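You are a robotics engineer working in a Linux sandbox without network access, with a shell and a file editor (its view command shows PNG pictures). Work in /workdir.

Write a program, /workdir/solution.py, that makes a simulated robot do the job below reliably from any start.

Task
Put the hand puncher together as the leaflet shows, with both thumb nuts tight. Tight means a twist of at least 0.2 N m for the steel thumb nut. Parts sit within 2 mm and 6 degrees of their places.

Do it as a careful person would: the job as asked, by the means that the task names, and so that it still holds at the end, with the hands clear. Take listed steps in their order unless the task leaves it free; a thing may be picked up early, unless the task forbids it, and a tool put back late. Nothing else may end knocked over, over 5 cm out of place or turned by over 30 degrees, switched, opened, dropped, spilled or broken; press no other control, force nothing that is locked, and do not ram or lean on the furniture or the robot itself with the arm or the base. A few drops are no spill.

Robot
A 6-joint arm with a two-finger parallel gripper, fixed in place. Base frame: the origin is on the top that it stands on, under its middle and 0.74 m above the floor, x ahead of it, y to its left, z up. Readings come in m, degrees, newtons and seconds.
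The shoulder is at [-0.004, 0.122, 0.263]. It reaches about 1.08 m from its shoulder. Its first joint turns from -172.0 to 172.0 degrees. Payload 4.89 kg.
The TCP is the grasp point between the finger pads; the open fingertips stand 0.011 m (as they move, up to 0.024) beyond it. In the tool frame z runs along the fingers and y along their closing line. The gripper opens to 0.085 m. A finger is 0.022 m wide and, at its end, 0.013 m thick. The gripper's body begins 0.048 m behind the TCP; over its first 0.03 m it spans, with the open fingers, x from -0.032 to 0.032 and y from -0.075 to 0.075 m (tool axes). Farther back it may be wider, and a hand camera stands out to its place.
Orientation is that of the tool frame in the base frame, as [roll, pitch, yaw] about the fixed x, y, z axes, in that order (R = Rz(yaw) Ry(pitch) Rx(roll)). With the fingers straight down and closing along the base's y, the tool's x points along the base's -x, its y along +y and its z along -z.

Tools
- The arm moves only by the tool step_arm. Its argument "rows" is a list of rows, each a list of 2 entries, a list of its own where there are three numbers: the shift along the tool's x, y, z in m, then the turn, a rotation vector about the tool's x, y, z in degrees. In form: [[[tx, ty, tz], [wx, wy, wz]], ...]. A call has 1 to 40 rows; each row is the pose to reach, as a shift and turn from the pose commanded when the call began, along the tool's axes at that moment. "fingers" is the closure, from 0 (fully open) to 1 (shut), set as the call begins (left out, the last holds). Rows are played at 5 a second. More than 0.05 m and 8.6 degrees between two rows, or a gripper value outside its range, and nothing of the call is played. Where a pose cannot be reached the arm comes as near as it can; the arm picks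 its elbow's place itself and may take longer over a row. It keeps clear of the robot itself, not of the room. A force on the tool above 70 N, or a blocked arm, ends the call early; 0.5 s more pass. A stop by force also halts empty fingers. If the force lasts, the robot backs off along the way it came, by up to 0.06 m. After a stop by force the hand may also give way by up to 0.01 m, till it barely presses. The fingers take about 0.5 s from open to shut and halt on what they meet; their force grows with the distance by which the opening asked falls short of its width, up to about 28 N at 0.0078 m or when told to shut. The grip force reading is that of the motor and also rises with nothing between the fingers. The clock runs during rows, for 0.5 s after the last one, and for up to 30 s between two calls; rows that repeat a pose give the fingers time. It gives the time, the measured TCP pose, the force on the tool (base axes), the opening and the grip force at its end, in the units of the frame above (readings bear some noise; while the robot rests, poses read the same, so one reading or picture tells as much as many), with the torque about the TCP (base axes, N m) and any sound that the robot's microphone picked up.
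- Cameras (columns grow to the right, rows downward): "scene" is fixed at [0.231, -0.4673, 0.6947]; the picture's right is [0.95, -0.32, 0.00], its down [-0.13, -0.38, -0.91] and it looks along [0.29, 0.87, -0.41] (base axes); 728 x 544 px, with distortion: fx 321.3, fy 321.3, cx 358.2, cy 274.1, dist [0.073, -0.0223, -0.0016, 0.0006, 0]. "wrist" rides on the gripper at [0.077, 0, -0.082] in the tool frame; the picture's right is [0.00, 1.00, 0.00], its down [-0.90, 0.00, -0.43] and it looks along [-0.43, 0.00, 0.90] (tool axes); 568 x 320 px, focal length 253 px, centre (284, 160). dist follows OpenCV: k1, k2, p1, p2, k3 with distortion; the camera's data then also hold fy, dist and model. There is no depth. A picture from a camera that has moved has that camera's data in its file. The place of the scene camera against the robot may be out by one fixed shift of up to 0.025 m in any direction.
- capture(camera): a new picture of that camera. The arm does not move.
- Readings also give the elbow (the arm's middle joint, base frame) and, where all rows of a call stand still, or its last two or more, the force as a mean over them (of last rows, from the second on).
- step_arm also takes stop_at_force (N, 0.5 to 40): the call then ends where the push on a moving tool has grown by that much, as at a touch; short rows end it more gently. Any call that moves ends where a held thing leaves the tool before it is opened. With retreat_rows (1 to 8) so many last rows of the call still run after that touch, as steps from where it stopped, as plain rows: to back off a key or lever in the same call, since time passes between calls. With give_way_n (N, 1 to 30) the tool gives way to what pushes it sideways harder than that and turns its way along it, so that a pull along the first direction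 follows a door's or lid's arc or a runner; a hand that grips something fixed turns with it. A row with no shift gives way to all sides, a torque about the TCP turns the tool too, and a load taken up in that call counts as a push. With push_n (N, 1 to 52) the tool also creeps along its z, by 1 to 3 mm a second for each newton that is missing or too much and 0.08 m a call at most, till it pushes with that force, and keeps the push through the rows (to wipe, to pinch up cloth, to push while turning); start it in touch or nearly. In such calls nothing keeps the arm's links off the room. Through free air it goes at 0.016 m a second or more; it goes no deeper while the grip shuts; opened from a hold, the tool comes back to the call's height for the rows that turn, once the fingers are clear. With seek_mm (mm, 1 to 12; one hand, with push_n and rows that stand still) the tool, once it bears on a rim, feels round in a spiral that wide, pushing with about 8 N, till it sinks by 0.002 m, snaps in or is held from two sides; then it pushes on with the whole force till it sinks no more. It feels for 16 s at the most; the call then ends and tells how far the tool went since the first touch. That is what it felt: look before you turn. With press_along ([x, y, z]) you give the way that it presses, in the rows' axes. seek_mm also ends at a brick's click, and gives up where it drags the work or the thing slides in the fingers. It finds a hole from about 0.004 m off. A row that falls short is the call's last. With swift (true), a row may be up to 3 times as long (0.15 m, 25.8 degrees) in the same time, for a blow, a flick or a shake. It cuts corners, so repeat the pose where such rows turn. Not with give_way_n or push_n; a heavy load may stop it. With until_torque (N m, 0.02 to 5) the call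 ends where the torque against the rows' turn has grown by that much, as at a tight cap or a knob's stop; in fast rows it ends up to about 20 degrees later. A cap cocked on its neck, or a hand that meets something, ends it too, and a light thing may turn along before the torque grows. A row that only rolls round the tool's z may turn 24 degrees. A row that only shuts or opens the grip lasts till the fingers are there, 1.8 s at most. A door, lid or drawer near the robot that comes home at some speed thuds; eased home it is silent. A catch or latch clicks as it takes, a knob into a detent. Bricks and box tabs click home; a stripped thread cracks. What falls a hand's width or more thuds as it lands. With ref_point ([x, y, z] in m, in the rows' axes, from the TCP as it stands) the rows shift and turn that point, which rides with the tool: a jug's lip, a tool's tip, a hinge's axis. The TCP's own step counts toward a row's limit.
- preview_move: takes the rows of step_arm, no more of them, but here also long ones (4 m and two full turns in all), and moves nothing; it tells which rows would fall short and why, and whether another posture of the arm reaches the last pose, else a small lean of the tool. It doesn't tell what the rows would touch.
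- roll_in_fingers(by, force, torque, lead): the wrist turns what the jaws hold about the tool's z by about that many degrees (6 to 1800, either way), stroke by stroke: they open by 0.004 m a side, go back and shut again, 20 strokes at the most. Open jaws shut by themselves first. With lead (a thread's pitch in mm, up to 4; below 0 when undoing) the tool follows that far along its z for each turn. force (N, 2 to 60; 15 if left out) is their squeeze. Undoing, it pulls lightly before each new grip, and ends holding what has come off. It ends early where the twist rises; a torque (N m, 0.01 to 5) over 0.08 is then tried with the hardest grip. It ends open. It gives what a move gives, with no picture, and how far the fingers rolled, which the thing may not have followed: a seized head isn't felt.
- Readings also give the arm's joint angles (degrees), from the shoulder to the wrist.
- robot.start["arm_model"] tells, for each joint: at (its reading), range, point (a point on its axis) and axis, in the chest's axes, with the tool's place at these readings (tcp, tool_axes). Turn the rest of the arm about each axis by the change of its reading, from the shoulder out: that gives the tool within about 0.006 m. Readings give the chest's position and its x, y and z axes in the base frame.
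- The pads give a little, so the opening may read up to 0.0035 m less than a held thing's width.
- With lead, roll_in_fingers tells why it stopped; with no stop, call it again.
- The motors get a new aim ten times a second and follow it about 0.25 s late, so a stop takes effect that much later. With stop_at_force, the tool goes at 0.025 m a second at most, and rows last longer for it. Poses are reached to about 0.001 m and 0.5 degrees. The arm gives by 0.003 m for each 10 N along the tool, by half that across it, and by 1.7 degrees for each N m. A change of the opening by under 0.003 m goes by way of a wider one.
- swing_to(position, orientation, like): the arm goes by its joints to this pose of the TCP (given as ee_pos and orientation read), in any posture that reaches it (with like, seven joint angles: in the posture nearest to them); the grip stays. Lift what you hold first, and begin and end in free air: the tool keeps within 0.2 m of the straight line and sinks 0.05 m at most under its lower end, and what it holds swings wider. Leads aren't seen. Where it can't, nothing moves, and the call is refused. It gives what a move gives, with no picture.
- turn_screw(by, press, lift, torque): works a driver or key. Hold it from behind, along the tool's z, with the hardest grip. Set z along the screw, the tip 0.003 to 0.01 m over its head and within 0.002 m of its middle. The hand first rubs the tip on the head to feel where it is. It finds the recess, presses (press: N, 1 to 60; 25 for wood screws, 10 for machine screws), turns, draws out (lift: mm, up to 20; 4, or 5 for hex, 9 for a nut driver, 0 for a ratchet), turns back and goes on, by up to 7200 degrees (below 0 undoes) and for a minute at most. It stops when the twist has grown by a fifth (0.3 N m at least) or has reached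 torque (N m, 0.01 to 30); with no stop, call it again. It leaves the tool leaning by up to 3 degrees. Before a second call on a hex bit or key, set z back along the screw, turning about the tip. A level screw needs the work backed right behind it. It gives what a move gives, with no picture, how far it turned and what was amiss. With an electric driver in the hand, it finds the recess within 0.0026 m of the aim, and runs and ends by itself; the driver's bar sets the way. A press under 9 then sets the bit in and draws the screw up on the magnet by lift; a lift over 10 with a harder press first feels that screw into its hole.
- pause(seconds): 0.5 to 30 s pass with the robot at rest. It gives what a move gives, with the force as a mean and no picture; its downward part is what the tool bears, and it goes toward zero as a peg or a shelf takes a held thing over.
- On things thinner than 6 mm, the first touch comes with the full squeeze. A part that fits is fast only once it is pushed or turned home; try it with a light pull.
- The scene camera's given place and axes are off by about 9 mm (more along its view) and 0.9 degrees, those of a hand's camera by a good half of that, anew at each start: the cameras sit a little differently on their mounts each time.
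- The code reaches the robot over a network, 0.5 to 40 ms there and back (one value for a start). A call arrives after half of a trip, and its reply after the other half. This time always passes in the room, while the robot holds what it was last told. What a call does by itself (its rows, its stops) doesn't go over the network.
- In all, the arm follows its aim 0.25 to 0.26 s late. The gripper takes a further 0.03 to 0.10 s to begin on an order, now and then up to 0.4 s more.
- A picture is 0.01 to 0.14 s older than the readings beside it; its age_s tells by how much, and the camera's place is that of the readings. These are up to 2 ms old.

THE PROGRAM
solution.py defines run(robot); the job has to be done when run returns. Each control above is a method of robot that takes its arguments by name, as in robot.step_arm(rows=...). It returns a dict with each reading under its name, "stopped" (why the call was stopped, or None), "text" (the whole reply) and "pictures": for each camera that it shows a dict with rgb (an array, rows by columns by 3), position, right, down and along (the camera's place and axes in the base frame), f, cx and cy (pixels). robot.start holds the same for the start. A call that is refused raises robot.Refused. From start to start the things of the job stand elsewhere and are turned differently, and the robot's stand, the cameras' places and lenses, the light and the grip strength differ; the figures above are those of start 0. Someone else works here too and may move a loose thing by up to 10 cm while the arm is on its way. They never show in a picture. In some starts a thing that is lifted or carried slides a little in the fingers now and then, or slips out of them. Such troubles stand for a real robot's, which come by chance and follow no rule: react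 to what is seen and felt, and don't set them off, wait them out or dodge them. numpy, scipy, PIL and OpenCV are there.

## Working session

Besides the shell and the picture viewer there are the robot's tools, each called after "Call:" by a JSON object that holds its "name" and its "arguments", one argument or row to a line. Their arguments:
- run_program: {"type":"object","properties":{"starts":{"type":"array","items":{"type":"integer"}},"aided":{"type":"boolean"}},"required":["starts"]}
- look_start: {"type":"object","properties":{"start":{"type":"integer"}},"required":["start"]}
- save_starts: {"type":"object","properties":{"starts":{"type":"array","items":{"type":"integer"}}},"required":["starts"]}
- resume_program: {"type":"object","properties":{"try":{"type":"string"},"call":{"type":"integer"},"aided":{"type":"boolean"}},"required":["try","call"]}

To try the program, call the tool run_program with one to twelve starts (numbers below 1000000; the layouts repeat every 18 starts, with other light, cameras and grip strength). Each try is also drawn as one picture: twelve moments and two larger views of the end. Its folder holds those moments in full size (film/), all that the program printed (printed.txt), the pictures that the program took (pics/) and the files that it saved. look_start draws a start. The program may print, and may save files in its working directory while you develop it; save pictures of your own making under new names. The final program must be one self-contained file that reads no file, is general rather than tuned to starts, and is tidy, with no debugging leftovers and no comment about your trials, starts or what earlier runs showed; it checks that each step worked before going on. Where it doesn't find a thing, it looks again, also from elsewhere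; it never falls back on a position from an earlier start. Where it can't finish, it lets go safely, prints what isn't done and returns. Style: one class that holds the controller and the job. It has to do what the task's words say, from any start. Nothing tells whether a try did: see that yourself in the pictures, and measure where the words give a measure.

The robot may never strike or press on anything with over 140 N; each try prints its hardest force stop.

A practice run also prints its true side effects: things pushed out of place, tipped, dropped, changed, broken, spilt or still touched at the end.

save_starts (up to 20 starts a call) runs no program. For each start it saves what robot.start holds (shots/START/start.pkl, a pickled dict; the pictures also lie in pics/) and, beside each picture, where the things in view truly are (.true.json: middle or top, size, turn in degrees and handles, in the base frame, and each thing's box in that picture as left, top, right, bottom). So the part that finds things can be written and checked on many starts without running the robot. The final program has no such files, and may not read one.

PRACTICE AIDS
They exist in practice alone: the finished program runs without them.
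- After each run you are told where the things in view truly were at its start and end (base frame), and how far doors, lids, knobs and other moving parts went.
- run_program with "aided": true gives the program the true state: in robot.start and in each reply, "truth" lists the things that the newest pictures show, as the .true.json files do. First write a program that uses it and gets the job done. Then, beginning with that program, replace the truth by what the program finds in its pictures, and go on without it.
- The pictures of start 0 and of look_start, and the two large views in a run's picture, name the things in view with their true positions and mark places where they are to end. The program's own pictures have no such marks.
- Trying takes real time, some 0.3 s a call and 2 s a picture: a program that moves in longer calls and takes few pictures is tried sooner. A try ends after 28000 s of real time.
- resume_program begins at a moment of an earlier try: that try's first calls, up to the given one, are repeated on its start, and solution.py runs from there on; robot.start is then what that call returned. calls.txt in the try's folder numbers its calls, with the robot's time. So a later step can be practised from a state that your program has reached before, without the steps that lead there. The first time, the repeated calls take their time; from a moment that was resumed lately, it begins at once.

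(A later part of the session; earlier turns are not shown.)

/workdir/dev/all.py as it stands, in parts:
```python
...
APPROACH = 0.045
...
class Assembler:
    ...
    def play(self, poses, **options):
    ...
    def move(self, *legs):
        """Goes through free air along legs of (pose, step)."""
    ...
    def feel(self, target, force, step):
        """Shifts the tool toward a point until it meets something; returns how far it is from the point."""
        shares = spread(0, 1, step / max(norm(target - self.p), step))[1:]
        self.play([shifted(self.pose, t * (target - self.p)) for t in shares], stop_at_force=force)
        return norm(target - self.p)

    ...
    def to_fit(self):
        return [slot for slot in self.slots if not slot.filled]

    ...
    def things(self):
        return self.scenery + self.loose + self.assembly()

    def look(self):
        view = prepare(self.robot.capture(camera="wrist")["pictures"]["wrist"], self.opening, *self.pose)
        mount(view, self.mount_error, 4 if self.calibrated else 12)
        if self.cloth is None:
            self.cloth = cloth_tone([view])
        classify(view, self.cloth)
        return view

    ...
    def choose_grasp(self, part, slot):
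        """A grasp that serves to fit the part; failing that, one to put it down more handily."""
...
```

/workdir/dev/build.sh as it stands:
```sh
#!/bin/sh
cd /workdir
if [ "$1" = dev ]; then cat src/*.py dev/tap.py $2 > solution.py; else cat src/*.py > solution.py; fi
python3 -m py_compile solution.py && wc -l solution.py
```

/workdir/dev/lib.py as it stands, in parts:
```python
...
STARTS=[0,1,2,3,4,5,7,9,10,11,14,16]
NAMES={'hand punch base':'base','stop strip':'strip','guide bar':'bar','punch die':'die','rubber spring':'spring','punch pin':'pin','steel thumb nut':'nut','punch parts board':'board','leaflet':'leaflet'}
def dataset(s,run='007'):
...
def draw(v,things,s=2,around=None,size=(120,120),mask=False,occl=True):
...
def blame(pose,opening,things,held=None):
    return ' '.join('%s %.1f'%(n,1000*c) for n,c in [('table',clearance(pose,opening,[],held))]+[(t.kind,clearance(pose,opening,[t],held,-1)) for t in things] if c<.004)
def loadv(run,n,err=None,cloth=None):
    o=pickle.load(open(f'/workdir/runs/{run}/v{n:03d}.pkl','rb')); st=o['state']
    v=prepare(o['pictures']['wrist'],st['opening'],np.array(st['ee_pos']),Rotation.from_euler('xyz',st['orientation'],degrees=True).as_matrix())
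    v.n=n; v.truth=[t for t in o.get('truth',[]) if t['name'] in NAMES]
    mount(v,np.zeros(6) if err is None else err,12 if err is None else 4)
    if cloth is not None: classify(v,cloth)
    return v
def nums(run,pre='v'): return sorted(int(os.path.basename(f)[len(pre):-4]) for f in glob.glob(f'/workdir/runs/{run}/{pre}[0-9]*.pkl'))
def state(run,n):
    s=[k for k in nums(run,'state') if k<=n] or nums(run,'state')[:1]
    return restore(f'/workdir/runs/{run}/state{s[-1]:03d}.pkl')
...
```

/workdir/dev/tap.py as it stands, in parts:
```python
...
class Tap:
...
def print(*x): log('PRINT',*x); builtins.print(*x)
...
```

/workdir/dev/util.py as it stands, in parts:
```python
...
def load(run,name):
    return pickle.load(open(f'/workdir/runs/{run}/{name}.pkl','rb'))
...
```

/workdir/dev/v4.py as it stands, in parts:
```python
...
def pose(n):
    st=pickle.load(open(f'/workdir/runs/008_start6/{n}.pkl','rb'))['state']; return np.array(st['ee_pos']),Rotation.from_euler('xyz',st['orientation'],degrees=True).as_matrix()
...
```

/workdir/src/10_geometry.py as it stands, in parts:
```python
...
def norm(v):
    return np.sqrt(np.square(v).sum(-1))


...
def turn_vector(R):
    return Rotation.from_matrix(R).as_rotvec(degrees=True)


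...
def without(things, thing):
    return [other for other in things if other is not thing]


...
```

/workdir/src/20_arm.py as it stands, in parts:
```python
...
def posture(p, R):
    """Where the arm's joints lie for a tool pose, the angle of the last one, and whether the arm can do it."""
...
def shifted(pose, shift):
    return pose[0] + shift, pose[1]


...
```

```bash
cd /workdir && sed -n '1,/^#165/p' runs/013_start63/log.txt | cut -c1-260; echo; grep -n -B6 -A12 'PRINT' runs/013_start56/log.txt | cut -c1-220
```

```text
#8 13s overview !!base t0/0 d[-5.4 -3.0 -0.1] y0.8, board 0.81 t0/0 d[-4.5 -2.1 -0.5] y0.6, leaflet 0.75 t0 at [ 530.36 -667.89  132.5 ] cpu4
#16 33s calibrate_camera [3.4  2.66 0.25] [-0.19  0.14  0.46] base t0/0 d[0.2 0.3 -0.1] y0.2 cpu2
#31 55s survey board 0.79 t0/0 d[-0.4 0.5 -0.5] y0.1, leaflet 0.76 t0/0 d[0.1 -4.0 -0.5] y0.2, strip 0.92 t0/0 d[0.3 0.3 -0.5] y-0.0, bar 0.78 t12/12 d[-0.7 -0.0 0.0] y-0.0, spring 0.86 t0/0 d[0.1 0.0 0.0], spring 0.84 t0/0 d[-0.1 0.9 0.0], pin 0.80 t0/0 d[-0.
#36 95s inspect die 0.72 t0/0 d[-0.0 0.1 -0.5] r1.08 cpu5
#36 95s choose_grasp direct False lean 36 slant 36 open 36 cost 1.54 cpu4
#44 115s see_held [-1.29 -0.    0.96] [-0.   -0.48 -0.  ] model: die t0/0 d[-0.6 1.0 -0.5] open 21.2 cpu0
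#44 115s pick support 0.66 open 21.2 die t0/0 d[-0.6 1.0 -0.5] arm [ 0.11  1.23 -0.21] cpu0
#48 130s set_down at [ 653.75 -294.66   -0.08] tilt 0 low 0.7 cpu0
#53 139s inspect die 0.86 t0/0 d[-0.2 1.3 -0.5] r0.72 cpu4
#53 139s choose_grasp direct True lean 0 slant 0 open 36 cost 0.02 cpu1
#61 155s see_held [-0.27  0.01  0.06] [ 0.01  1.54 -0.  ] model: die t0/0 d[-0.5 1.1 -0.5] open 21.0 cpu0
#61 155s pick support 0.76 open 21.0 die t0/0 d[-0.5 1.1 -0.5] arm [-0.4   0.24  0.51] cpu1
#64 163s see_held [-0.    0.04  0.17] [ 0.02 -1.07  0.  ] model: die t0/1 d[-0.5 0.5 -0.1] open 21.0 cpu0
#64 163s locate_base support 0.82 base t0/0 d[0.4 -0.1 -0.1] y0.2 cpu0
#68 178s     step_arm seek stopped in row 2: it sank and bears again, or is held from two sides;   [ 0.  -0.4  0.4]
#69 180s lower_into True [-0.04  1.68 -0.2 ] cpu0
#76 191s locate_base support 0.88 base t0/0 d[0.4 0.4 -0.1] y0.4 cpu0
#76 191s seated ok | support 0.87 colour 0.49 die t1/0 d[-0.5 -0.1 -0.1] off [ 0.11 -0.24 -0.02] cpu0
#80 199s inspect die 0.74 t87/90 d[-1.2 0.3 0.2] r1.08 cpu4
#80 199s choose_grasp direct False lean 36 slant 57 open 36 cost 3.78 cpu1
#86 221s PRINT Setback: something is in the way to the die.
#95 237s overview base t0/0 d[0.0 0.8 -0.1] y0.4, board 0.80 t0/0 d[-1.3 1.7 -0.5] y0.4, leaflet 0.74 t0/0 d[-0.6 -2.3 -0.5] y0.0 cpu4
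#99 247s locate_base support 0.88 base t0/0 d[0.3 0.3 -0.1] y0.1 cpu0
#99 247s seated None | support 0.54 colour 0.00 !!die t0/0 d[-20.5 65.4 -4.3] off [-0.79  0.28 -4.2 ] cpu0
#103 254s locate_base support 0.90 base t0/0 d[0.3 0.2 -0.1] y0.1 cpu0
#103 254s seated ok | support 0.85 colour 0.78 die t0/0 d[-0.6 -0.0 -0.4] off [ 0.18  0.28 -0.31] cpu0
#118 275s survey board 0.80 t0/0 d[-0.2 0.1 -0.5] y0.3, leaflet 0.77 t0/0 d[-0.4 -3.2 -0.5] y0.2, strip 0.89 t0/0 d[-0.5 0.1 -0.5] y0.2, bar 0.78 t12/12 d[-0.3 -0.1 0.6] y0.1, spring 0.87 t0/0 d[0.3 -0.1 0.0], spring 0.84 t0/0 d[0.2 0.8 0.0], pin 0.77 t0/0 d[-
#122 314s inspect die 0.77 t87/90 d[-1.1 -0.2 -0.5] r1.09 cpu4
#122 314s choose_grasp direct False lean 42 slant 51 open 36 cost 3.70 cpu2
#130 334s see_held [-0.05  0.03 -0.89] [-0.    3.86 -0.  ] model: die t92/90 d[0.0 0.3 -0.9] open 21.5 cpu0
#130 334s pick support 0.59 open 21.5 die t92/90 d[0.0 0.3 -0.9] arm [-0.34  0.09 -0.89] cpu1
#134 350s set_down at [ 654.96 -294.03    0.59] tilt 0 low 1.3 cpu0
#139 362s inspect !!die 0.71 t0/180 d[0.1 -0.0 -0.5] r0.72 cpu4
#139 362s choose_grasp direct True lean 0 slant 0 open 36 cost 0.01 cpu2
#147 378s see_held [-0.59 -0.05  0.52] [-0.    1.16  0.  ] model: !!die t0/180 d[-0.3 0.1 -0.5] open 21.2 cpu0
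#147 378s pick support 0.75 open 21.2 !!die t0/180 d[-0.3 0.1 -0.5] arm [-0.3  0.8  0.3] cpu0
#150 386s see_held [-1.56 -0.04  0.94] [-0.   1.7  0. ] model: !!die t0/179 d[-0.0 0.2 0.1] open 21.2 cpu0
#150 386s locate_base support 0.87 base t0/0 d[0.4 0.6 -0.1] y0.0 cpu0
#154 396s     step_arm seek stopped in row 2: it sank and bears again, or is held from two sides;   [-0.3 -0.2 -0.2]
#155 397s lower_into True [ 0.47 -0.22 -0.49] cpu0
#162 408s locate_base support 0.89 base t0/0 d[0.2 0.3 -0.1] y0.3 cpu0
#162 408s seated ok | support 0.89 colour 0.76 !!die t0/180 d[-0.4 -0.1 -0.7] off [ 0.57 -0.24 -0.59] cpu0
#168 421s inspect strip 0.89 t0/0 d[-0.6 0.2 -0.5] y0.1 r0.95 cpu4
#168 421s choose_grasp direct True lean 0 slant 0 open 36 cost 0.37 cpu0
#177 440s see_held [-0.37  0.05 -1.18] [ 0.02 -0.81 -0.16] model: strip t0/0 d[-0.1 0.6 -0.5] y0.0 open 22.0 cpu0
#177 440s pick support 0.80 open 22.0 strip t0/0 d[-0.1 0.6 -0.5] y0.0 arm [-0.26 -1.01 -0.09] cpu1
#180 448s see_held [-0.59 -0.14 -0.03] [-0.   -0.12 -0.23] model: strip t0/0 d[-0.2 1.0 0.2] y-0.4 open 22.0 cpu0
#180 448s locate_base support 0.89 base t0/0 d[0.4 -0.2 -0.1] y0.3 cpu0
#184 476s     step_arm seek None  [-0.2  1.4  7.4]
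#185 477s lower_into True [-0.48  1.12 -0.39] cpu0
#192 488s locate_base support 0.94 base t0/0 d[0.2 0.5 -0.1] y0.2 cpu0
#192 488s seated ok | support 0.91 colour 0.83 strip t0/0 d[0.0 0.3 -0.1] y-0.3 off [-0.14  0.3   0.41] cpu0
#198 502s inspect bar 0.83 t12/12 d[-0.2 -0.2 1.0] y0.1 r0.94 cpu4
#198 502s choose_grasp direct True lean 13 slant 6 open 72 cost 2.03 cpu1
#206 520s see_held [-0.12 -0.42  0.26] [0.03 0.02 0.14] model: bar t12/12 d[-0.7 0.3 0.7] y0.4 open 58.0 cpu0
#206 520s pick support 0.72 open 58.0 bar t12/12 d[-0.7 0.3 0.7] y0.4 arm [ 0.23 -1.13 -0.33] cpu1
#209 530s see_held [-0.68  0.17 -0.41] [-0.   -0.32  0.1 ] model: bar t0/0 d[0.6 -0.5 0.4] y-0.3 open 58.0 cpu0
#209 530s locate_base support 0.70 base t0/0 d[0.2 2.0 -0.1] y-0.3 cpu0
#213 542s     step_arm seek stopped in row 2: it sank and bears again, or is held from two sides;   [ 0.2 -0.6 -1.8]
#214 543s lower_into True [ 0.86 -2.31  0.9 ] cpu0
#221 553s locate_base support 0.84 base t0/0 d[-0.2 1.2 -0.1] y-0.1 cpu0
#221 553s seated ok | support 0.84 colour 0.99 bar t0/0 d[-0.0 0.5 0.2] y-0.1 off [0.63 0.42 0.2 ] cpu0
#225 559s inspect nut 0.72 t0/0 d[0.4 0.3 -0.5] r0.56 cpu4
#225 559s choose_grasp direct False lean 12 slant 12 open 41 cost 0.60 cpu8
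#233 582s see_held [-0.97  0.06  1.23] [ 0.01 -1.53  0.  ] model: nut t0/1 d[0.4 0.5 -0.5] open 26.9 cpu0
#233 582s pick support 0.74 open 26.9 nut t0/1 d[0.4 0.5 -0.5] arm [0.2  0.97 0.27] cpu0
#237 596s set_down at [ 655.16 -296.      0.24] tilt 1 low 0.4 cpu0
#242 605s inspect nut 0.70 t0/0 d[-0.2 0.0 -0.5] r0.72 cpu5
#242 605s choose_grasp direct True lean 0 slant 0 open 41 cost 0.02 cpu1
#250 622s see_held [-0.04  0.03 -1.11] [ 0.03  0.56 -0.  ] model: nut t0/3 d[0.1 0.2 -0.4] open 27.2 cpu0
#250 622s pick support 0.71 open 27.2 nut t0/3 d[0.1 0.2 -0.4] arm [-0.49 -0.73 -0.21] cpu0
#253 628s see_held [-1.47  0.1   1.22] [ 0.03 -1.05  0.  ] model: nut t1/2 d[-0.1 0.2 -0.0] open 26.7 cpu0
#253 628s locate_base support 0.81 base t0/0 d[0.8 1.0 -0.1] y-0.1 cpu0
#256 634s lower_into True [-0.18 -0.6   7.07] cpu0
#257 695s     roll_in_fingers  None 1080.0 [ 0.  -0.1 -0.7]
#258 761s     roll_in_fingers  None 1080.0 [ 0.2 -0.8 -0.5]
#259 793s     roll_in_fingers  the twist at the wrist rose to the torque asked for 184.0 [0.4 0.7 0.5]
#265 802s locate_base support 0.87 base t0/0 d[0.7 0.9 -0.1] y0.2 cpu0
#265 802s seated ok | support 0.79 colour 0.95 nut t1/0 d[-0.4 0.1 -0.2] off [-0.36 -0.73 -0.67] cpu0
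#269 809s inspect nut 0.72 t0/0 d[-0.3 1.0 -0.5] r0.80 cpu4
#269 809s choose_grasp direct True lean 0 slant 0 open 41 cost 0.13 cpu1
#277 826s see_held [-1.89 -0.01  1.36] [-0.   -2.14 -0.  ] model: nut t0/1 d[0.8 0.1 -0.5] open 26.3 cpu0
#277 826s pick support 0.70 open 26.3 nut t0/1 d[0.8 0.1 -0.5] arm [ 0.06 -0.2   0.39] cpu0
#280 834s see_held [-1.51 -0.    1.34] [-0.01 -1.58 -0.  ] model: nut t0/0 d[-0.3 0.4 -0.4] open 26.3 cpu0
#280 834s locate_base support 0.84 base t0/0 d[0.6 1.0 -0.1] y0.2 cpu0
#283 840s lower_into True [-0.36  0.17  7.  ] cpu0
#284 901s     roll_in_fingers  None 1150.0 [-1.3 -0.1 -0.1]
#285 960s     roll_in_fingers  None 900.0 [-0.1 -0.3  0. ]
#286 993s     roll_in_fingers  the twist at the wrist rose to the torque asked for 203.0 [ 1.1  0.1 -0.4]
#292 1002s locate_base support 0.86 base t0/0 d[0.4 0.6 -0.1] y-0.7 cpu0
#292 1002s seated ok | support 0.75 colour 0.95 nut t1/0 d[0.1 0.3 0.2] off [-0.3  -0.58 -0.3 ] cpu0
#296 1009s locate_base support 0.86 base t0/0 d[0.5 0.1 -0.1] y-0.4 cpu0
#296 1009s seated ok | support 0.78 colour 0.92 nut t0/0 d[-0.1 -0.1 0.9] off [-0.33 -0.08  0.36] cpu0
#302 1030s     roll_in_fingers  the twist at the wrist rose to the torque asked for 2.0 [ 0.  -0.2 -0.4]
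#303 1042s     roll_in_fingers  the twist at the wrist rose to the torque asked for 16.0 [0.6 0.3 0.2]
#309 1051s locate_base support 0.84 base t0/0 d[-0.1 0.1 -0.1] y-0.5 cpu0
#309 1051s seated ok | support 0.79 colour 0.93 nut t1/0 d[-0.8 0.1 0.8] off [-0.37  0.09  0.34] cpu0
#313 1058s locate_base support 0.86 base t0/0 d[0.0 0.6 -0.1] y-0.8 cpu0
#313 1058s seated ok | support 0.78 colour 0.95 nut t3/0 d[0.4 0.6 0.3] off [ 0.29 -0.4  -0.28] cpu0
#319 1078s     roll_in_fingers  the twist at the wrist rose to the torque asked for 0.0 [-0.9 -0.7  0.2]
#320 1090s     roll_in_fingers  the twist at the wrist rose to the torque asked for 1.0 [-1.2  0.9  0.3]
#326 1098s locate_base support 0.87 base t0/0 d[0.0 0.6 -0.1] y-0.8 cpu0
#326 1098s seated ok | support 0.79 colour 0.94 nut t1/0 d[-0.2 0.4 0.2] off [-0.53 -0.66 -0.37] cpu0
#330 1110s inspect spring 0.90 t0/0 d[0.0 -0.1 0.0] r0.67 cpu4
#330 1110s choose_grasp direct True lean 0 slant 0 open 33 cost 0.02 cpu1
#338 1125s see_held [-1.21 -0.07  0.95] [ 0.   -0.65  0.  ] model: spring t0/2 d[-0.1 0.3 0.0] open 18.8 cpu0
#338 1125s pick support 0.71 open 18.8 spring t0/2 d[-0.1 0.3 0.0] arm [0.56 0.64 0.87] cpu0
#341 1132s see_held [-1.13 -0.09  0.86] [-0.01 -0.62 -0.  ] model: spring t0/2 d[-0.2 -0.3 -0.5] open 18.8 cpu0
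#341 1132s locate_base support 0.83 base t0/0 d[-0.4 1.0 -0.1] y-0.8 cpu0
#344 1142s     step_arm seek stopped in row 2: it sank and bears again, or is held from two sides;   [0.4 0.  0.1]
#345 1143s lower_into True [-0.46  0.04 -0.47] cpu0
#352 1154s locate_base support 0.88 base t0/0 d[-0.7 0.6 -0.1] y-0.5 cpu0
#352 1154s seated ok | support 0.89 colour 0.81 spring t1/0 d[-1.1 0.3 -0.6] off [-1.04  0.4  -0.65] cpu0
#356 1164s inspect spring 0.90 t0/0 d[0.0 0.9 -0.0] r0.75 cpu4
#356 1164s choose_grasp direct True lean 6 slant 6 open 33 cost 0.36 cpu9
#364 1188s see_held [-1.53 -0.02  1.37] [ 0.01 -1.3   0.  ] model: spring t0/0 d[0.1 -0.2 -0.0] open 18.3 cpu0
#364 1188s pick support 0.66 open 18.3 spring t0/0 d[0.1 -0.2 -0.0] arm [-0.56  0.55  0.38] cpu0
#367 1196s see_held [-1.56 -0.1   2.13] [-0.02 -1.65 -0.  ] model: spring t0/0 d[-0.2 0.7 0.3] open 18.3 cpu0
#367 1196s locate_base support 0.86 base t0/0 d[-0.4 0.3 -0.1] y-0.7 cpu0
#371 1207s     step_arm seek stopped in row 2: it sank and bears again, or is held from two sides;   [0.3 0.3 0.4]
#372 1208s lower_into True [0.71 1.36 0.07] cpu0
#379 1219s locate_base support 0.92 base t0/0 d[-0.2 0.4 -0.1] y-0.6 cpu0
#379 1219s seated ok | support 0.88 colour 0.83 spring t2/0 d[-0.3 -0.6 -1.4] off [ 0.25  0.04 -1.35] cpu0
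#383 1226s inspect pin 0.77 t0/0 d[0.2 0.3 0.3] r0.57 cpu4
#383 1226s choose_grasp direct True lean 0 slant 0 open 42 cost 0.02 cpu1
#391 1242s see_held [-1.1   0.11  1.33] [-0.    0.89 -0.  ] model: pin t0/0 d[0.2 0.0 0.3] open 28.2 cpu0
#391 1242s pick support 0.79 open 28.2 pin t0/0 d[0.2 0.0 0.3] arm [ 0.42 -0.25  0.15] cpu0
#394 1248s see_held [-0.29  0.07  0.5 ] [-0.02  0.77  0.  ] model: pin t0/0 d[-0.2 0.5 0.2] open 28.2 cpu0
#394 1248s locate_base support 0.89 base t0/0 d[0.2 0.8 -0.1] y-0.7 cpu0
#398 1261s lower_into True [ 0.25 -0.37  0.24] cpu0
#405 1271s locate_base support 0.89 base t0/0 d[0.3 1.0 -0.1] y-0.6 cpu1
#405 1271s seated ok | support 0.85 colour 0.85 pin t1/0 d[-0.3 -0.2 -0.4] off [ 0.47 -0.73 -0.53] cpu0
#409 1278s inspect pin 0.75 t0/0 d[0.0 1.1 0.3] r0.77 cpu5
#409 1278s choose_grasp direct True lean 3 slant 3 open 42 cost 0.11 cpu3
#417 1295s see_held [-0.09  0.11 -0.28] [0.06 0.37 0.  ] model: pin t0/0 d[-0.1 -0.4 0.3] open 27.7 cpu0
#417 1295s pick support 0.75 open 27.7 pin t0/0 d[-0.1 -0.4 0.3] arm [-0.82 -0.54  0.27] cpu0
#420 1303s see_held [-0.95  0.1   0.6 ] [0.11 0.2  0.01] model: pin t0/0 d[-0.3 -0.0 -0.4] open 27.7 cpu0
#420 1303s locate_base support 0.88 base t0/0 d[0.1 0.7 -0.1] y-0.8 cpu0
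#424 1316s lower_into True [-0.1  -0.08  0.23] cpu0
#431 1327s locate_base support 0.87 base t0/0 d[0.1 0.8 -0.1] y-0.7 cpu1
#431 1327s seated ok | support 0.85 colour 0.83 pin t1/0 d[-0.2 0.4 -0.2] off [ 0.51 -0.4  -0.29] cpu0
#435 1335s PRINT The hand puncher is assembled and both nuts are tight.

85-#257 877s     roll_in_fingers  the twist at the wrist rose to the torque asked for 2.0 [0.1 0.7 0.3]
86-#258 888s     roll_in_fingers  the twist at the wrist rose to the torque asked for 1.0 [0.7 0.  0.3]
87-#264 897s locate_base support 0.88 base t0/0 d[0.1 -0.2 -0.1] y-0.3 cpu0
88-#264 897s seated ok | support 0.74 colour 0.97 nut t1/0 d[-0.3 -0.6 0.0] off [-0.32  0.3  -0.47] cpu0
89-#268 906s inspect spring 0.88 t0/0 d[0.4 0.5 0.0] r0.73 cpu4
90-#268 906s choose_grasp direct True lean 0 slant 0 open 33 cost 0.89 cpu13
91:#274 933s PRINT Setback: the spring is not between the fingers.
92-#284 952s overview base t0/0 d[0.6 -0.0 -0.1] y-0.1, board 0.80 t0/0 d[0.3 1.4 -0.5] y0.3, leaflet 0.78 t0/0 d[0.5 -2.1 -0.5] y0.4 cpu4
93-#288 961s locate_base support 0.87 base t0/0 d[0.3 0.1 -0.1] y-0.4 cpu0
94-#288 961s seated None | support 0.25 colour 0.00 !!spring t0/0 d[-46.2 150.6 42.8] off [ 0.34 -0.07  0.76] cpu0
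95-#292 968s locate_base support 0.89 base t0/0 d[0.2 0.2 -0.1] y-0.5 cpu0
96-#292 968s seated None | support 0.24 colour 0.00 !!spring t1/0 d[-97.8 195.2 42.7] off [0.58 0.5  0.68] cpu0
97-#296 974s locate_base support 0.87 base t0/0 d[0.6 0.3 -0.1] y-0.7 cpu0
98-#296 974s seated ok | support 0.77 colour 0.97 nut t1/0 d[0.5 -0.9 -0.2] off [ 0.53 -0.04 -0.68] cpu0
99-#300 981s locate_base support 0.87 base t0/0 d[0.2 0.8 -0.1] y-0.2 cpu0
100-#300 981s seated ok | support 0.78 colour 0.97 nut t0/0 d[0.2 -0.7 -0.1] off [ 0.49 -0.61 -0.59] cpu0
101-#314 999s survey board 0.85 t0/0 d[0.2 0.2 -0.5] y0.0, leaflet 0.81 t0/0 d[1.0 -2.7 -0.5] y0.4, spring 0.85 t0/0 d[1.2 0.1 0.0], spring 0.77 t0/0 d[0.3 0.5 -0.0], pin 0.73 t0/0 d[0.1 -1.1 0.3], pin 0.67 t0/0 d[0.1 -0
102-#318 1036s inspect spring 0.89 t0/0 d[0.5 0.3 0.0] r0.71 cpu3
103-#318 1036s choose_grasp direct True lean 0 slant 0 open 33 cost 0.02 cpu1
--
135-#406 1227s see_held [-0.34 -0.06 -0.53] [-0.05 -3.31 -0.02] model: pin t0/1 d[-0.8 0.2 -0.2] open 27.6 cpu0
136-#406 1227s locate_base support 0.87 base t0/0 d[-0.5 0.3 -0.1] y-0.0 cpu0
137-#410 1248s     step_arm seek stopped in row 2: it sank and bears again, or is held from two sides;   [-1.2 -0.4  0.4]
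138-#411 1249s lower_into True [-2.88  5.37  0.83] cpu0
139-#418 1260s locate_base support 0.91 base t0/0 d[-0.1 0.7 -0.1] y-0.2 cpu1
140-#418 1260s seated None | support 0.82 colour 0.78 pin t3/0 d[-0.6 0.1 -0.4] off [-2.03 -0.7  -0.54] cpu0
141:#418 1260s PRINT Setback: the pin does not sit in its place.
142-#427 1276s overview base t0/0 d[0.3 0.2 -0.1] y-0.2, board 0.80 t0/0 d[0.3 1.4 -0.5] y0.3, leaflet 0.78 t0/0 d[0.5 -1.9 -0.5] y0.4 cpu4
143-#431 1285s locate_base support 0.87 base t0/0 d[0.3 0.2 -0.1] y-0.5 cpu1
144-#431 1285s seated ok | support 0.77 colour 0.81 pin t2/0 d[-0.2 -0.7 -0.7] off [-0.82 -1.47 -0.85] cpu0
145-#435 1292s locate_base support 0.86 base t0/0 d[0.4 0.3 -0.1] y-0.4 cpu1
146-#435 1292s seated ok | support 0.79 colour 0.77 pin t1/0 d[0.4 -0.9 -0.2] off [ 0.3   0.07 -0.28] cpu0
147-#439 1299s locate_base support 0.87 base t0/0 d[0.6 0.6 -0.1] y-0.5 cpu1
148-#439 1299s seated ok | support 0.79 colour 0.97 nut t1/0 d[0.6 -0.7 0.2] off [ 0.46 -0.46 -0.4 ] cpu0
149-#443 1308s locate_base support 0.83 base t0/0 d[0.3 0.4 -0.1] y-0.3 cpu1
150-#443 1308s seated ok | support 0.75 colour 0.97 nut t1/0 d[0.6 -0.1 -0.3] off [ 0.65  0.46 -0.73] cpu0
151-#457 1324s survey board 0.86 t0/0 d[0.3 0.8 -0.5] y0.1, leaflet 0.82 t0/0 d[0.5 -2.0 -0.5] y0.3 cpu9
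152:#459 1336s PRINT The hand puncher is assembled and both nuts are tight.
```

```bash
cd /workdir && ls; ls dev; du -sh runs; df -h . | tail -1; sed -n '80,90p' runs/013_start63/calls.txt | cut -c1-300; echo; sed -n '404,414p' runs/013_start56/calls.txt | cut -c1-400
```

```text
__pycache__
dev
pics
runs
shots
solution.py
src
start0
a.png
all.py
b.png
base.py
build.sh
c.png
cal.pkl
cal17.npy
ed.py
exp1.py
found0.pkl
found1.pkl
found10.pkl
found11.pkl
found14.pkl
found16.pkl
found2.pkl
found3.pkl
found4.pkl
found5.pkl
found7.pkl
found9.pkl
kin.py
lab.py
lay.py
leaf0.png
leaf1.png
lib.py
meas.py
nr.pkl
o1.txt
o2.txt
sc0.png
sc1.png
sc2.png
st0.pkl
st1.pkl
st10.pkl
st11.pkl
st14.pkl
st16.pkl
st2.pkl
st3.pkl
st4.pkl
st5.pkl
st7.pkl
st9.pkl
sum.py
t1.py
t10.py
t11.py
t11a.py
t12.py
t13.py
t14.py
t14b.py
t15.py
t16.py
t17.py
t18.py
t19.py
t2.py
t20.py
t3.py
t4.py
t5.py
t6.py
t7.py
t8.py
t9.py
tap.py
trace.py
util.py
v1.py
v10.py
v11.py
v2.py
v3.py
v4.py
v5.py
v6.py
v7.py
v8.py
v9.py
1.8G	runs
/dev/vda        252G  3.2G   78G   4% /
80 199.2 s capture
81 204.6 s step_arm
82 211.1 s step_arm
83 214.7 s step_arm
84 216.2 s step_arm
85 217.8 s step_arm
86 220.7 s step_arm
87 221.8 s step_arm
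88 224.2 s step_arm
89 225.5 s step_arm
90 230.9 s step_arm

404 1226.2 s step_arm
405 1227.1 s step_arm
406 1227.1 s capture
407 1229.1 s step_arm
408 1230.6 s step_arm
409 1237.7 s step_arm
410 1248.2 s step_arm
411 1249.3 s step_arm
412 1250.5 s step_arm
413 1252.8 s step_arm
414 1254.1 s step_arm
```

```bash
cd /workdir; cat dev/util.py
```

```text
import pickle,cv2,numpy as np,glob,json
def load(run,name):
    return pickle.load(open(f'/workdir/runs/{run}/{name}.pkl','rb'))
def bgr(o,cam=None):
    p=o['pictures']; p=p[cam] if cam else next(iter(p.values())); return np.ascontiguousarray(p['rgb'][:,:,::-1])
def grid(ims,n,path='/workdir/dev/a.png'):
    h=max(i.shape[0] for i in ims); w=max(i.shape[1] for i in ims)
    ims=[np.pad(i,((0,h-i.shape[0]),(0,w-i.shape[1]),(0,0))) for i in ims]
    while len(ims)%n: ims.append(np.zeros_like(ims[0]))
    cv2.imwrite(path,np.vstack([np.hstack(ims[i:i+n]) for i in range(0,len(ims),n)]))
def crop(im,x,y,w,h,s):
    return cv2.resize(cv2.getRectSubPix(im,(w,h),(float(x),float(y))),None,fx=s,fy=s,interpolation=cv2.INTER_CUBIC)
```

View /workdir/dev/leaf0.png

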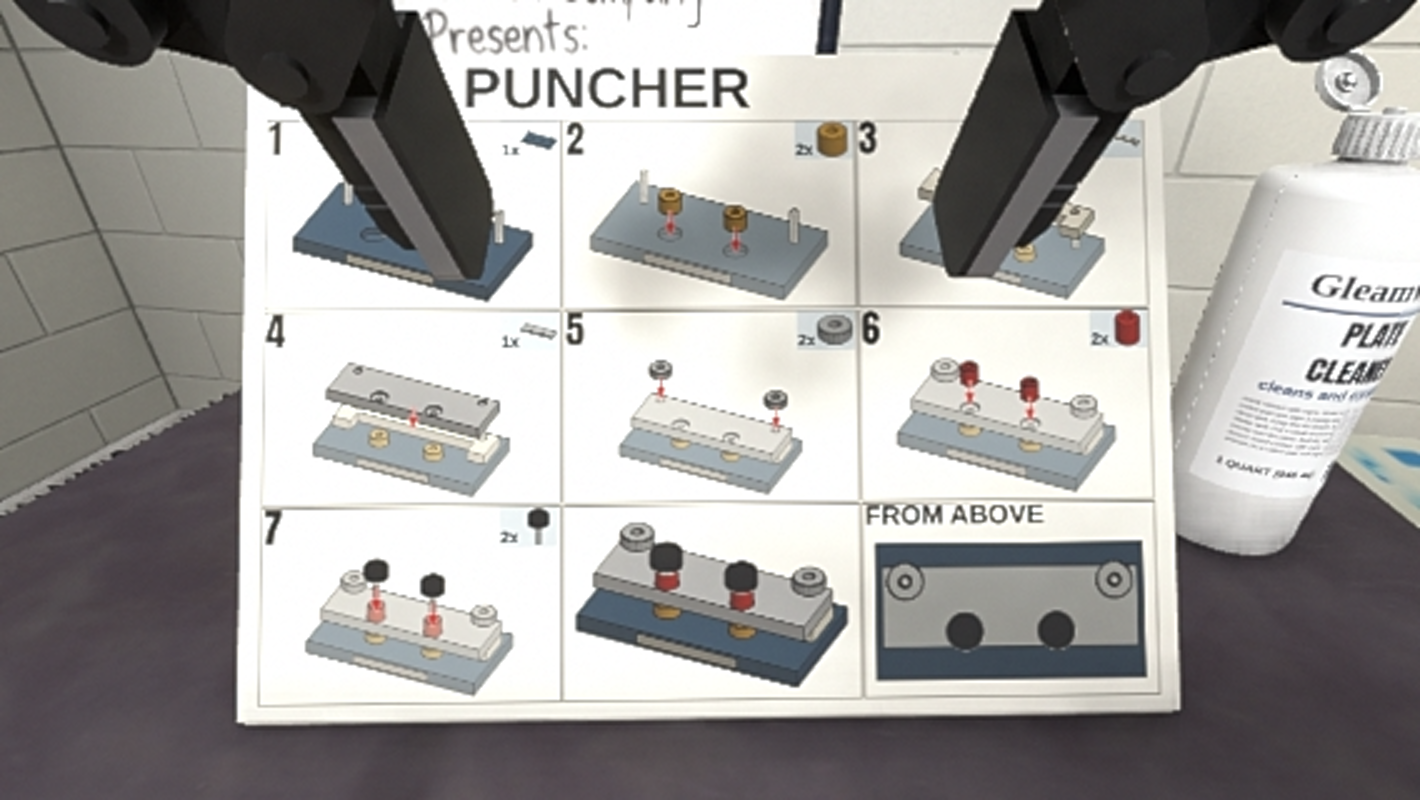

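```bash
cd /workdir && cat > dev/t21.py <<'E'
from lib import *
run='013_start63'
a=state(run,139)
ims=[]
for n in nums(run):
    if n in range(48,62) or n in range(134,148) or n in range(76,87) or n in range(118,131):
        v=loadv(run,n,a.mount_error,a.cloth)
        ds=[t for t in v.truth if t['name']=='punch die']
        if not ds: continue
        t=min(ds,key=lambda t:norm(np.array(t['centre'])-v.p))
        print(n,t['centre'],t['tilt'],t['yaw'],norm(np.array(t['centre'])-v.p).round(3))
        im=draw(v,[],4,np.array(t['centre']),(70,70)); cv2.putText(im,'%d t%d'%(n,t['tilt']),(4,20),0,.6,(0,255,255),1); ims.append(im)
tile(ims,5)
E
cd dev && python3 t21.py
```

```text
51 [0.654, -0.296, 0.009] 0 -163.0 0.185
53 [0.654, -0.296, 0.009] 0 -163.0 0.148
59 [0.654, -0.296, 0.009] 0 -163.0 0.128
61 [0.654, -0.296, 0.009] 0 -163.0 0.128
76 [0.551, -0.191, 0.02] 0 -157.0 0.172
78 [0.938, -0.563, 0.011] 90 -139.0 0.196
80 [0.938, -0.563, 0.011] 90 -139.0 0.199
118 [0.938, -0.563, 0.011] 90 -139.0 0.259
120 [0.938, -0.563, 0.011] 90 -139.0 0.189
122 [0.938, -0.563, 0.011] 90 -139.0 0.189
128 [0.938, -0.563, 0.011] 90 -139.0 0.132
130 [0.937, -0.564, 0.011] 90 -140.0 0.133
137 [0.656, -0.294, 0.009] 180 -164.0 0.151
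139 [0.656, -0.294, 0.009] 180 -164.0 0.149
145 [0.656, -0.294, 0.009] 180 -164.0 0.129
147 [0.656, -0.294, 0.009] 180 -164.0 0.129
```

View /workdir/dev/a.png

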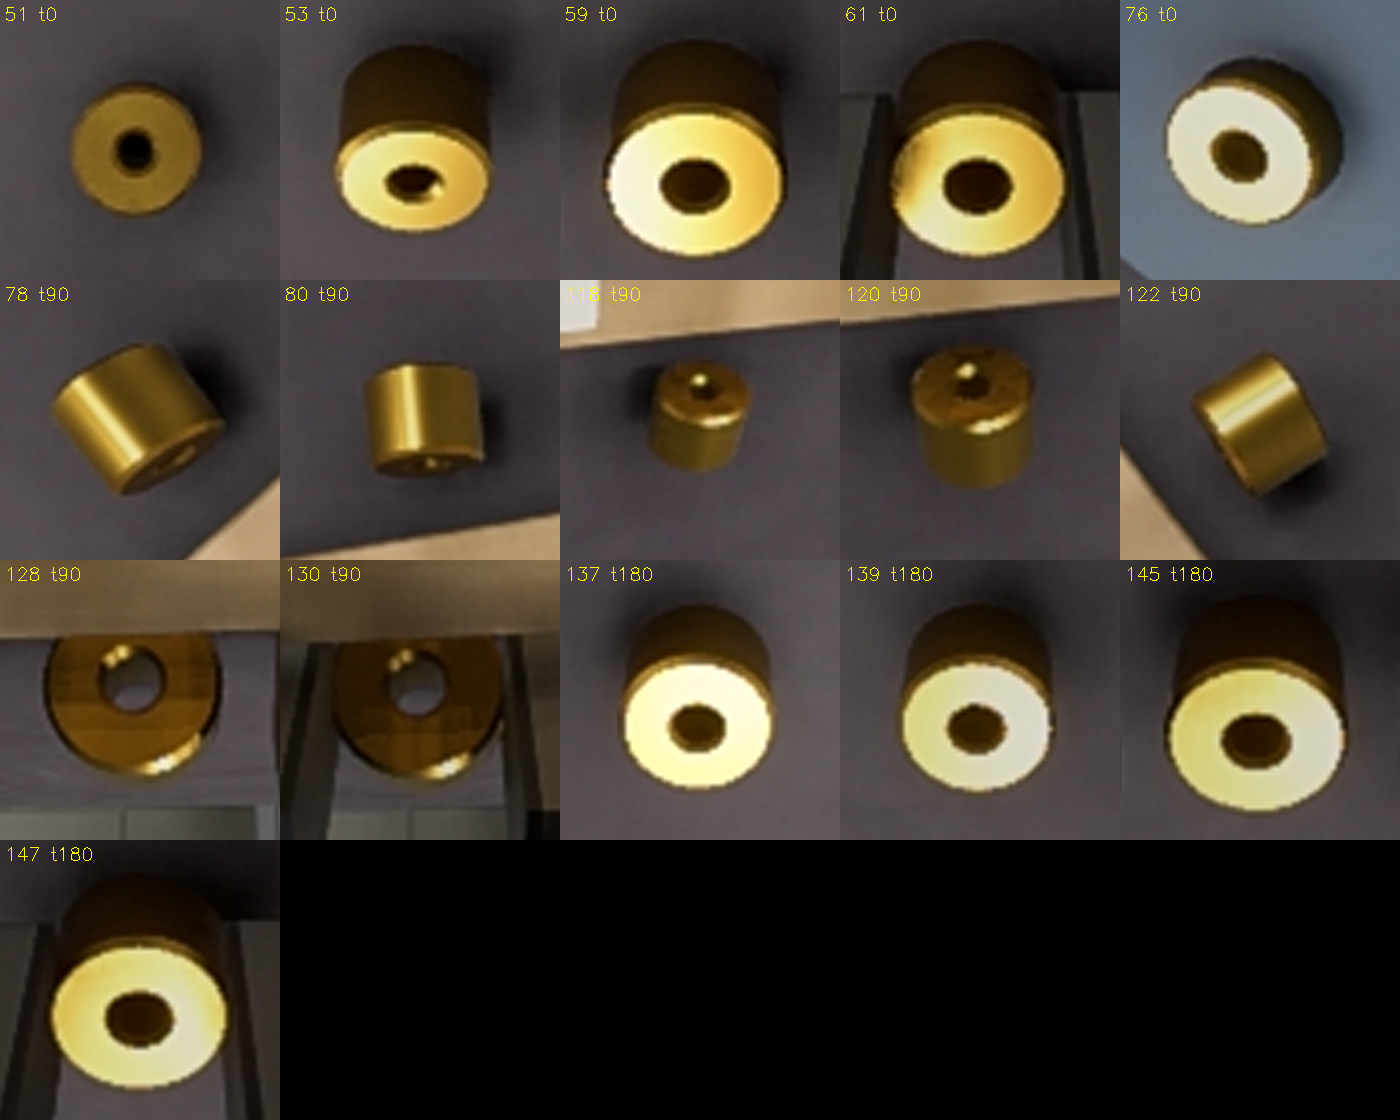

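```bash
cd /workdir && cat > dev/t22.py <<'E'
from lib import *
run='013_start63'
a=state(run,80)
part=a.loose[-1]; print(part.kind,part.p,part.R[:,2])
slot=a.to_fit()[0]
g,d=a.choose_grasp(part,slot)
print(g.pose[0],g.R[:,2],g.opening,posture(*g.pose).span,posture(*g.pose).roll)
for back in np.linspace(0,APPROACH,6): print(back,blame(shifted(g.pose,-back*g.R[:,2]),g.opening,without(a.things(),part)+[g.part]))
print([ (t.kind,t.p.round(3)) for t in a.loose])
pickle.dump(g.pose,open('g.pkl','wb'))
print(repr(g.pose))
E
cd dev && python3 t22.py; cat lab.py
```

```text
die [ 0.932 -0.556  0.011] [ 0.605 -0.794  0.057]
[ 0.926 -0.549  0.028] [ 0.359 -0.47  -0.806] 0.036 0.806829384335953 12.077838020906404
0.0 table 3.3 board 1.1
0.009 board 1.5
0.018 strip 3.8
0.026999999999999996 strip 3.0
0.036 
0.045 
[('strip', array([ 0.811, -0.504,  0.009])), ('bar', array([ 0.729, -0.593,  0.007])), ('spring', array([ 0.589, -0.326,  0.   ])), ('spring', array([ 0.643, -0.379,  0.   ])), ('pin', array([ 0.487, -0.299,  0.   ])), ('pin', array([ 0.584, -0.499, -0.   ])), ('nut', array([ 0.415, -0.37 ,  0.   ])), ('nut', array([ 0.744, -0.283,  0.   ])), ('die', array([ 0.932, -0.556,  0.011]))]
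(array([ 0.926, -0.549,  0.028]), array([[-0.489,  0.795,  0.359],
       [ 0.641,  0.606, -0.47 ],
       [-0.592,  0.   , -0.806]]))

def _assemble(self):
    for part in list(self.loose):
        try: part=self.inspect(part); self.choose_grasp(part,[s for s in self.slots if s.kind==part.kind][0])
        except Setback as e: log('PRINT',e)
    raise KeyboardInterrupt
Assembler.assemble=_assemble
_run=run
def run(robot):
    try: _run(robot)
    except KeyboardInterrupt: pass
```

```bash
cd /workdir && python3 - <<'E'
import pickle,numpy as np
p,R=pickle.load(open('dev/g.pkl','rb'))
open('dev/lab2.py','w').write(f'''
def run(robot):
    global TAP
    TAP=Tap(robot); a=Assembler(TAP); goal=np.array({p.tolist()}); R=np.array({R.tolist()})
    builtins.print('start off',(a.p-goal)@R*1000,turn_vector(R.T@a.R),robot.start['ft_force'])
    a.feel(goal,6,0.004)
    builtins.print('end off',(a.p-goal)@R*1000,turn_vector(R.T@a.R),TAP.state['text'])
    a.look()
''')
E
dev/build.sh dev dev/lab2.py
```

```text
1653 solution.py
```

Call:
{"name": "resume_program", "arguments": {
  "try": "013_start63",
  "call": 85,
  "aided": true
}}

```text
start 63: the program ran to its end; ended at 216 s after 2 calls; force stops 0; side effects: hp board is still touched; picture: runs/014_start63/film.png
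truly, at the start (base frame, m): hand punch base middle [0.526, -0.163, 0.027], turned 106.0 degrees; stop strip middle [0.811, -0.504, 0.016], turned 135.0 degrees; guide bar middle [0.729, -0.594, 0.014], turned -42.0 degrees; punch die middle [0.879, -0.626, 0.009], turned -162.0 degrees; rubber spring middle [0.589, -0.326, 0.01], turned -49.0 degrees; punch pin middle [0.585, -0.499, 0.024], turned 5.0 degrees; punch die middle [0.938, -0.563, 0.011], turned -139.0 degrees; rubber spring middle [0.643, -0.38, 0.01], turned 112.0 degrees; punch pin middle [0.487, -0.299, 0.024], turned -31.0 degrees; steel thumb nut middle [0.745, -0.284, 0.008], turned -43.0 degrees; steel thumb nut middle [0.416, -0.369, 0.008], turned 9.0 degrees; plate cleaner flip lid middle [0.183, -0.606, 0.254], turned to 125.0 degrees (shut 0.0, open 140.0); plate cleaner cap middle [0.198, -0.58, 0.231], turned 150.0 degrees; plate cleaner bottle middle [0.198, -0.58, 0.119], turned 150.0 degrees; leaflet middle [0.533, -0.66, 0.133], turned 131.0 degrees; large printing plate middle [0.084, -0.305, 0.0], turned 135.0 degrees
truly, at the end (base frame, m): hand punch base middle [0.526, -0.163, 0.027], turned 106.0 degrees; stop strip middle [0.812, -0.504, 0.015], turned 135.0 degrees; guide bar middle [0.729, -0.594, 0.014], turned -42.0 degrees; rubber spring middle [0.589, -0.326, 0.01], turned -49.0 degrees; punch pin middle [0.585, -0.499, 0.024], turned 5.0 degrees; punch die middle [0.938, -0.563, 0.011], turned -139.0 degrees; rubber spring middle [0.643, -0.38, 0.01], turned 112.0 degrees; punch pin middle [0.487, -0.299, 0.024], turned -31.0 degrees; steel thumb nut middle [0.745, -0.284, 0.008], turned -43.0 degrees; steel thumb nut middle [0.416, -0.369, 0.008], turned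 9.0 degrees; punch parts board middle [0.779, -0.481, 0.02], turned 135.0 degrees; leaflet middle [0.533, -0.66, 0.133], turned 131.0 degrees
truly, parts that move: plate cleaner flip lid turns from 0 (shut) to 140 (open) degrees: 125 at the start, 125 to 125 on the way, 125 at the end
start off [  3.56  -4.35 -37.71] [-0.74  1.07  0.93] [-0.1, 0.2, -0.7]
end off [ 0.49 -1.01 -8.05] [-0.64  1.07  0.93] time_s: 216.0
ee_pos: [0.9223, -0.5454, 0.0344]
orientation: [178.7, 35.2, 126.2]
ft_force: [-0.1, 0.9, 0.9]
wrist_torque: [0.01, 0.05, 0.03]
opening: 0.0356
grip_force: 0.1
joint angles: [-38.0, 85.6, 0.0, 22.2, 142.3, 97.7, 13.0]
elbow: [0.3967, -0.2569, 0.2942]
joints allow a turn about the tool's z of: [160.0, -180.0]
chest position: [-0.0001, -0.0, 0.2629]
chest axes: [[1.0, 0.0, 0.0], [0.0, 1.0, 0.0], [0.0, 0.0, 1.0]]
stopped in row 10: the force on the tool changed by as much as was asked; the commanded pose now lies on the row's line, as far along as the tool got
```

```bash
cd /workdir && python3 - <<'E'
import pickle,numpy as np
p,R=pickle.load(open('dev/g.pkl','rb'))
open('dev/lab2.py','w').write(f'''
def run(robot):
    global TAP
    TAP=Tap(robot); a=Assembler(TAP); goal=np.array({p.tolist()}); R=np.array({R.tolist()})
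    before=goal-APPROACH*R[:,2]
    def show(n): builtins.print(n,(a.p-before)@R*1000,turn_vector(R.T@a.R),TAP.state['ft_force'],TAP.state['joint angles'],TAP.state['stopped'],round(posture(*a.pose).span,4))
    show('start')
    for i in range(4):
        a.move(((before,R),0.003)); show('settle')
    for i in range(2):
        a.play([a.pose]*3); show('rest')
''')
E
dev/build.sh dev dev/lab2.py
```

```text
1656 solution.py
```

Call:
{"name": "resume_program", "arguments": {
  "try": "013_start63",
  "call": 83,
  "aided": true
}}

```text
start 63: the program ran to its end; ended at 219 s after 6 calls; force stops 0; side effects: none; picture: runs/015_start63/film.png
truly, at the start (base frame, m): hand punch base middle [0.526, -0.163, 0.027], turned 106.0 degrees; stop strip middle [0.811, -0.504, 0.016], turned 135.0 degrees; guide bar middle [0.729, -0.594, 0.014], turned -42.0 degrees; punch die middle [0.879, -0.626, 0.009], turned -162.0 degrees; rubber spring middle [0.589, -0.326, 0.01], turned -49.0 degrees; punch pin middle [0.585, -0.499, 0.024], turned 5.0 degrees; punch die middle [0.938, -0.563, 0.011], turned -139.0 degrees; rubber spring middle [0.643, -0.38, 0.01], turned 112.0 degrees; punch pin middle [0.487, -0.299, 0.024], turned -31.0 degrees; steel thumb nut middle [0.745, -0.284, 0.008], turned -43.0 degrees; steel thumb nut middle [0.416, -0.369, 0.008], turned 9.0 degrees; plate cleaner flip lid middle [0.183, -0.606, 0.254], turned to 125.0 degrees (shut 0.0, open 140.0); plate cleaner cap middle [0.198, -0.58, 0.231], turned 150.0 degrees; plate cleaner bottle middle [0.198, -0.58, 0.119], turned 150.0 degrees; leaflet middle [0.533, -0.66, 0.133], turned 131.0 degrees; large printing plate middle [0.084, -0.305, 0.0], turned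 135.0 degrees
truly, at the end (base frame, m): hand punch base middle [0.526, -0.163, 0.027], turned 106.0 degrees; stop strip middle [0.811, -0.504, 0.016], turned 135.0 degrees; guide bar middle [0.729, -0.594, 0.014], turned -42.0 degrees; punch die middle [0.55, -0.192, 0.02], turned -157.0 degrees; rubber spring middle [0.589, -0.326, 0.01], turned -49.0 degrees; punch pin middle [0.585, -0.499, 0.024], turned 5.0 degrees; punch die middle [0.938, -0.563, 0.011], turned -139.0 degrees; rubber spring middle [0.643, -0.38, 0.01], turned 112.0 degrees; punch pin middle [0.487, -0.299, 0.024], turned -31.0 degrees; steel thumb nut middle [0.416, -0.369, 0.008], turned 9.0 degrees; punch parts board middle [0.778, -0.481, 0.021], turned 135.0 degrees; leaflet middle [0.533, -0.66, 0.133], turned 131.0 degrees
truly, parts that move: plate cleaner flip lid turns from 0 (shut) to 140 (open) degrees: 125 at the start, 125 to 125 on the way, 125 at the end
start [ 1.7  -4.28  6.55] [-0.74  0.97  0.93] [-0.1, 0.2, -0.7] [-37.9, 78.2, 0.0, 34.4, 147.1, 97.8, 13.1] None 0.7805
settle [-0.16 -0.44  1.09] [ 0.14  0.08 -0.22] [0.3, 0.7, 1.0] [-37.4, 77.8, 0.0, 34.9, 147.9, 99.1, 12.2] None 0.7796
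settle [ 0.14  0.32 -0.49] [-0.32  0.08  0.11] [-0.6, 0.2, -0.1] [-37.4, 77.5, 0.0, 35.5, 148.3, 98.6, 12.5] None 0.778
settle [ 0.69 -0.41 -0.9 ] [ 0.14  0.08 -0.22] [0.6, 0.0, 0.0] [-37.3, 77.3, 0.0, 35.8, 148.3, 99.1, 12.3] None 0.7778
settle [-0.    0.64 -0.27] [ 0.06 -0.32  0.35] [-0.3, 0.1, -0.2] [-37.3, 77.5, 0.0, 35.6, 148.7, 99.1, 12.8] None 0.7782
rest [-0.    0.64 -0.27] [ 0.06 -0.32  0.35] [0.3, 0.0, -0.9] [-37.3, 77.5, 0.0, 35.6, 148.6, 99.1, 12.8] None 0.7782
rest [-0.    0.64 -0.27] [ 0.06 -0.32  0.35] [0.4, 0.0, -0.1] [-37.3, 77.5, 0.0, 35.6, 148.6, 99.1, 12.8] None 0.7782
```

```bash
cd /workdir && grep -h "left the tool" runs/0*/log.txt | cut -c1-110; grep -l "left the tool" runs/0*/log.txt | wc -l; ls runs/0*/log.txt | wc -l; cat > dev/t23.py <<'E'
from lib import *
run='013_start54'
a=state(run,235)
print([(t.kind,t.p.round(3),round(t.score,2)) for t in a.loose])
ims=[]
for n in nums(run):
    if 221<n<=235 or 274<n<=278:
        v=loadv(run,n,a.mount_error,a.cloth)
        print(n,[t['centre'] for t in v.truth if 'nut' in t['name']])
        im=draw(v,a.things(),1); cv2.putText(im,'%d'%(n),(4,20),0,.6,(0,255,255),1); ims.append(im)
tile(ims,3)
E
cd dev && python3 t23.py
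```

```text
#69 172s     step_arm  stopped in row 32: the held thing left the tool; the commanded pose is  [-0.1 -0.1  0.7
#139 330s     step_arm  stopped in row 18: the held thing left the tool; the commanded pose is  [-0.5  0.8  1.
#172 384s     step_arm  stopped in row 9: the held thing left the tool; the commanded pose is   [0.5 0.1 0.9]
#154 346s     step_arm  stopped in row 9: the held thing left the tool; the commanded pose is   [0.6 0.2 0.3]
#92 212s     step_arm  stopped in row 9: the held thing left the tool; the commanded pose is   [-0.1  0.   0.8
#99 219s     step_arm  stopped in row 8: the held thing left the tool; the commanded pose is   [-0.5 -0.3 -0.6
#83 198s     step_arm  stopped in row 17: the held thing left the tool; the commanded pose is  [0.8 0.3 1.1]
#200 482s     step_arm  stopped in row 17: the held thing left the tool; the commanded pose is  [-0.3  0.4  0.
#338 1078s     step_arm  stopped in row 12: the held thing left the tool; the commanded pose is  [-0.1  0.5 -0
8
32
[('spring', array([0.669, 0.119, 0.   ]), np.float64(0.88)), ('spring', array([ 0.585, -0.001,  0.   ]), np.float64(0.85)), ('nut', array([ 0.692, -0.005,  0.   ]), np.float64(0.74)), ('pin', array([0.956, 0.212, 0.   ]), np.float64(0.65)), ('pin', array([0.838, 0.229, 0.003]), np.float64(0.6)), ('nut', array([ 0.408, -0.004,  0.012]), np.float64(0.43))]
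223 [[0.692, -0.003, 0.008], [0.571, 0.086, 0.008]]
225 [[0.692, -0.003, 0.008], [0.571, 0.086, 0.008]]
227 [[0.692, -0.003, 0.008], [0.571, 0.086, 0.008]]
229 [[0.692, -0.003, 0.008], [0.571, 0.086, 0.008]]
231 [[0.692, -0.003, 0.008], [0.571, 0.086, 0.008]]
233 [[0.692, -0.003, 0.008], [0.571, 0.086, 0.008]]
235 [[0.692, -0.003, 0.008], [0.571, 0.086, 0.008]]
276 [[0.692, -0.003, 0.008], [0.571, 0.086, 0.008]]
278 [[0.692, -0.003, 0.008], [0.571, 0.086, 0.008]]
```

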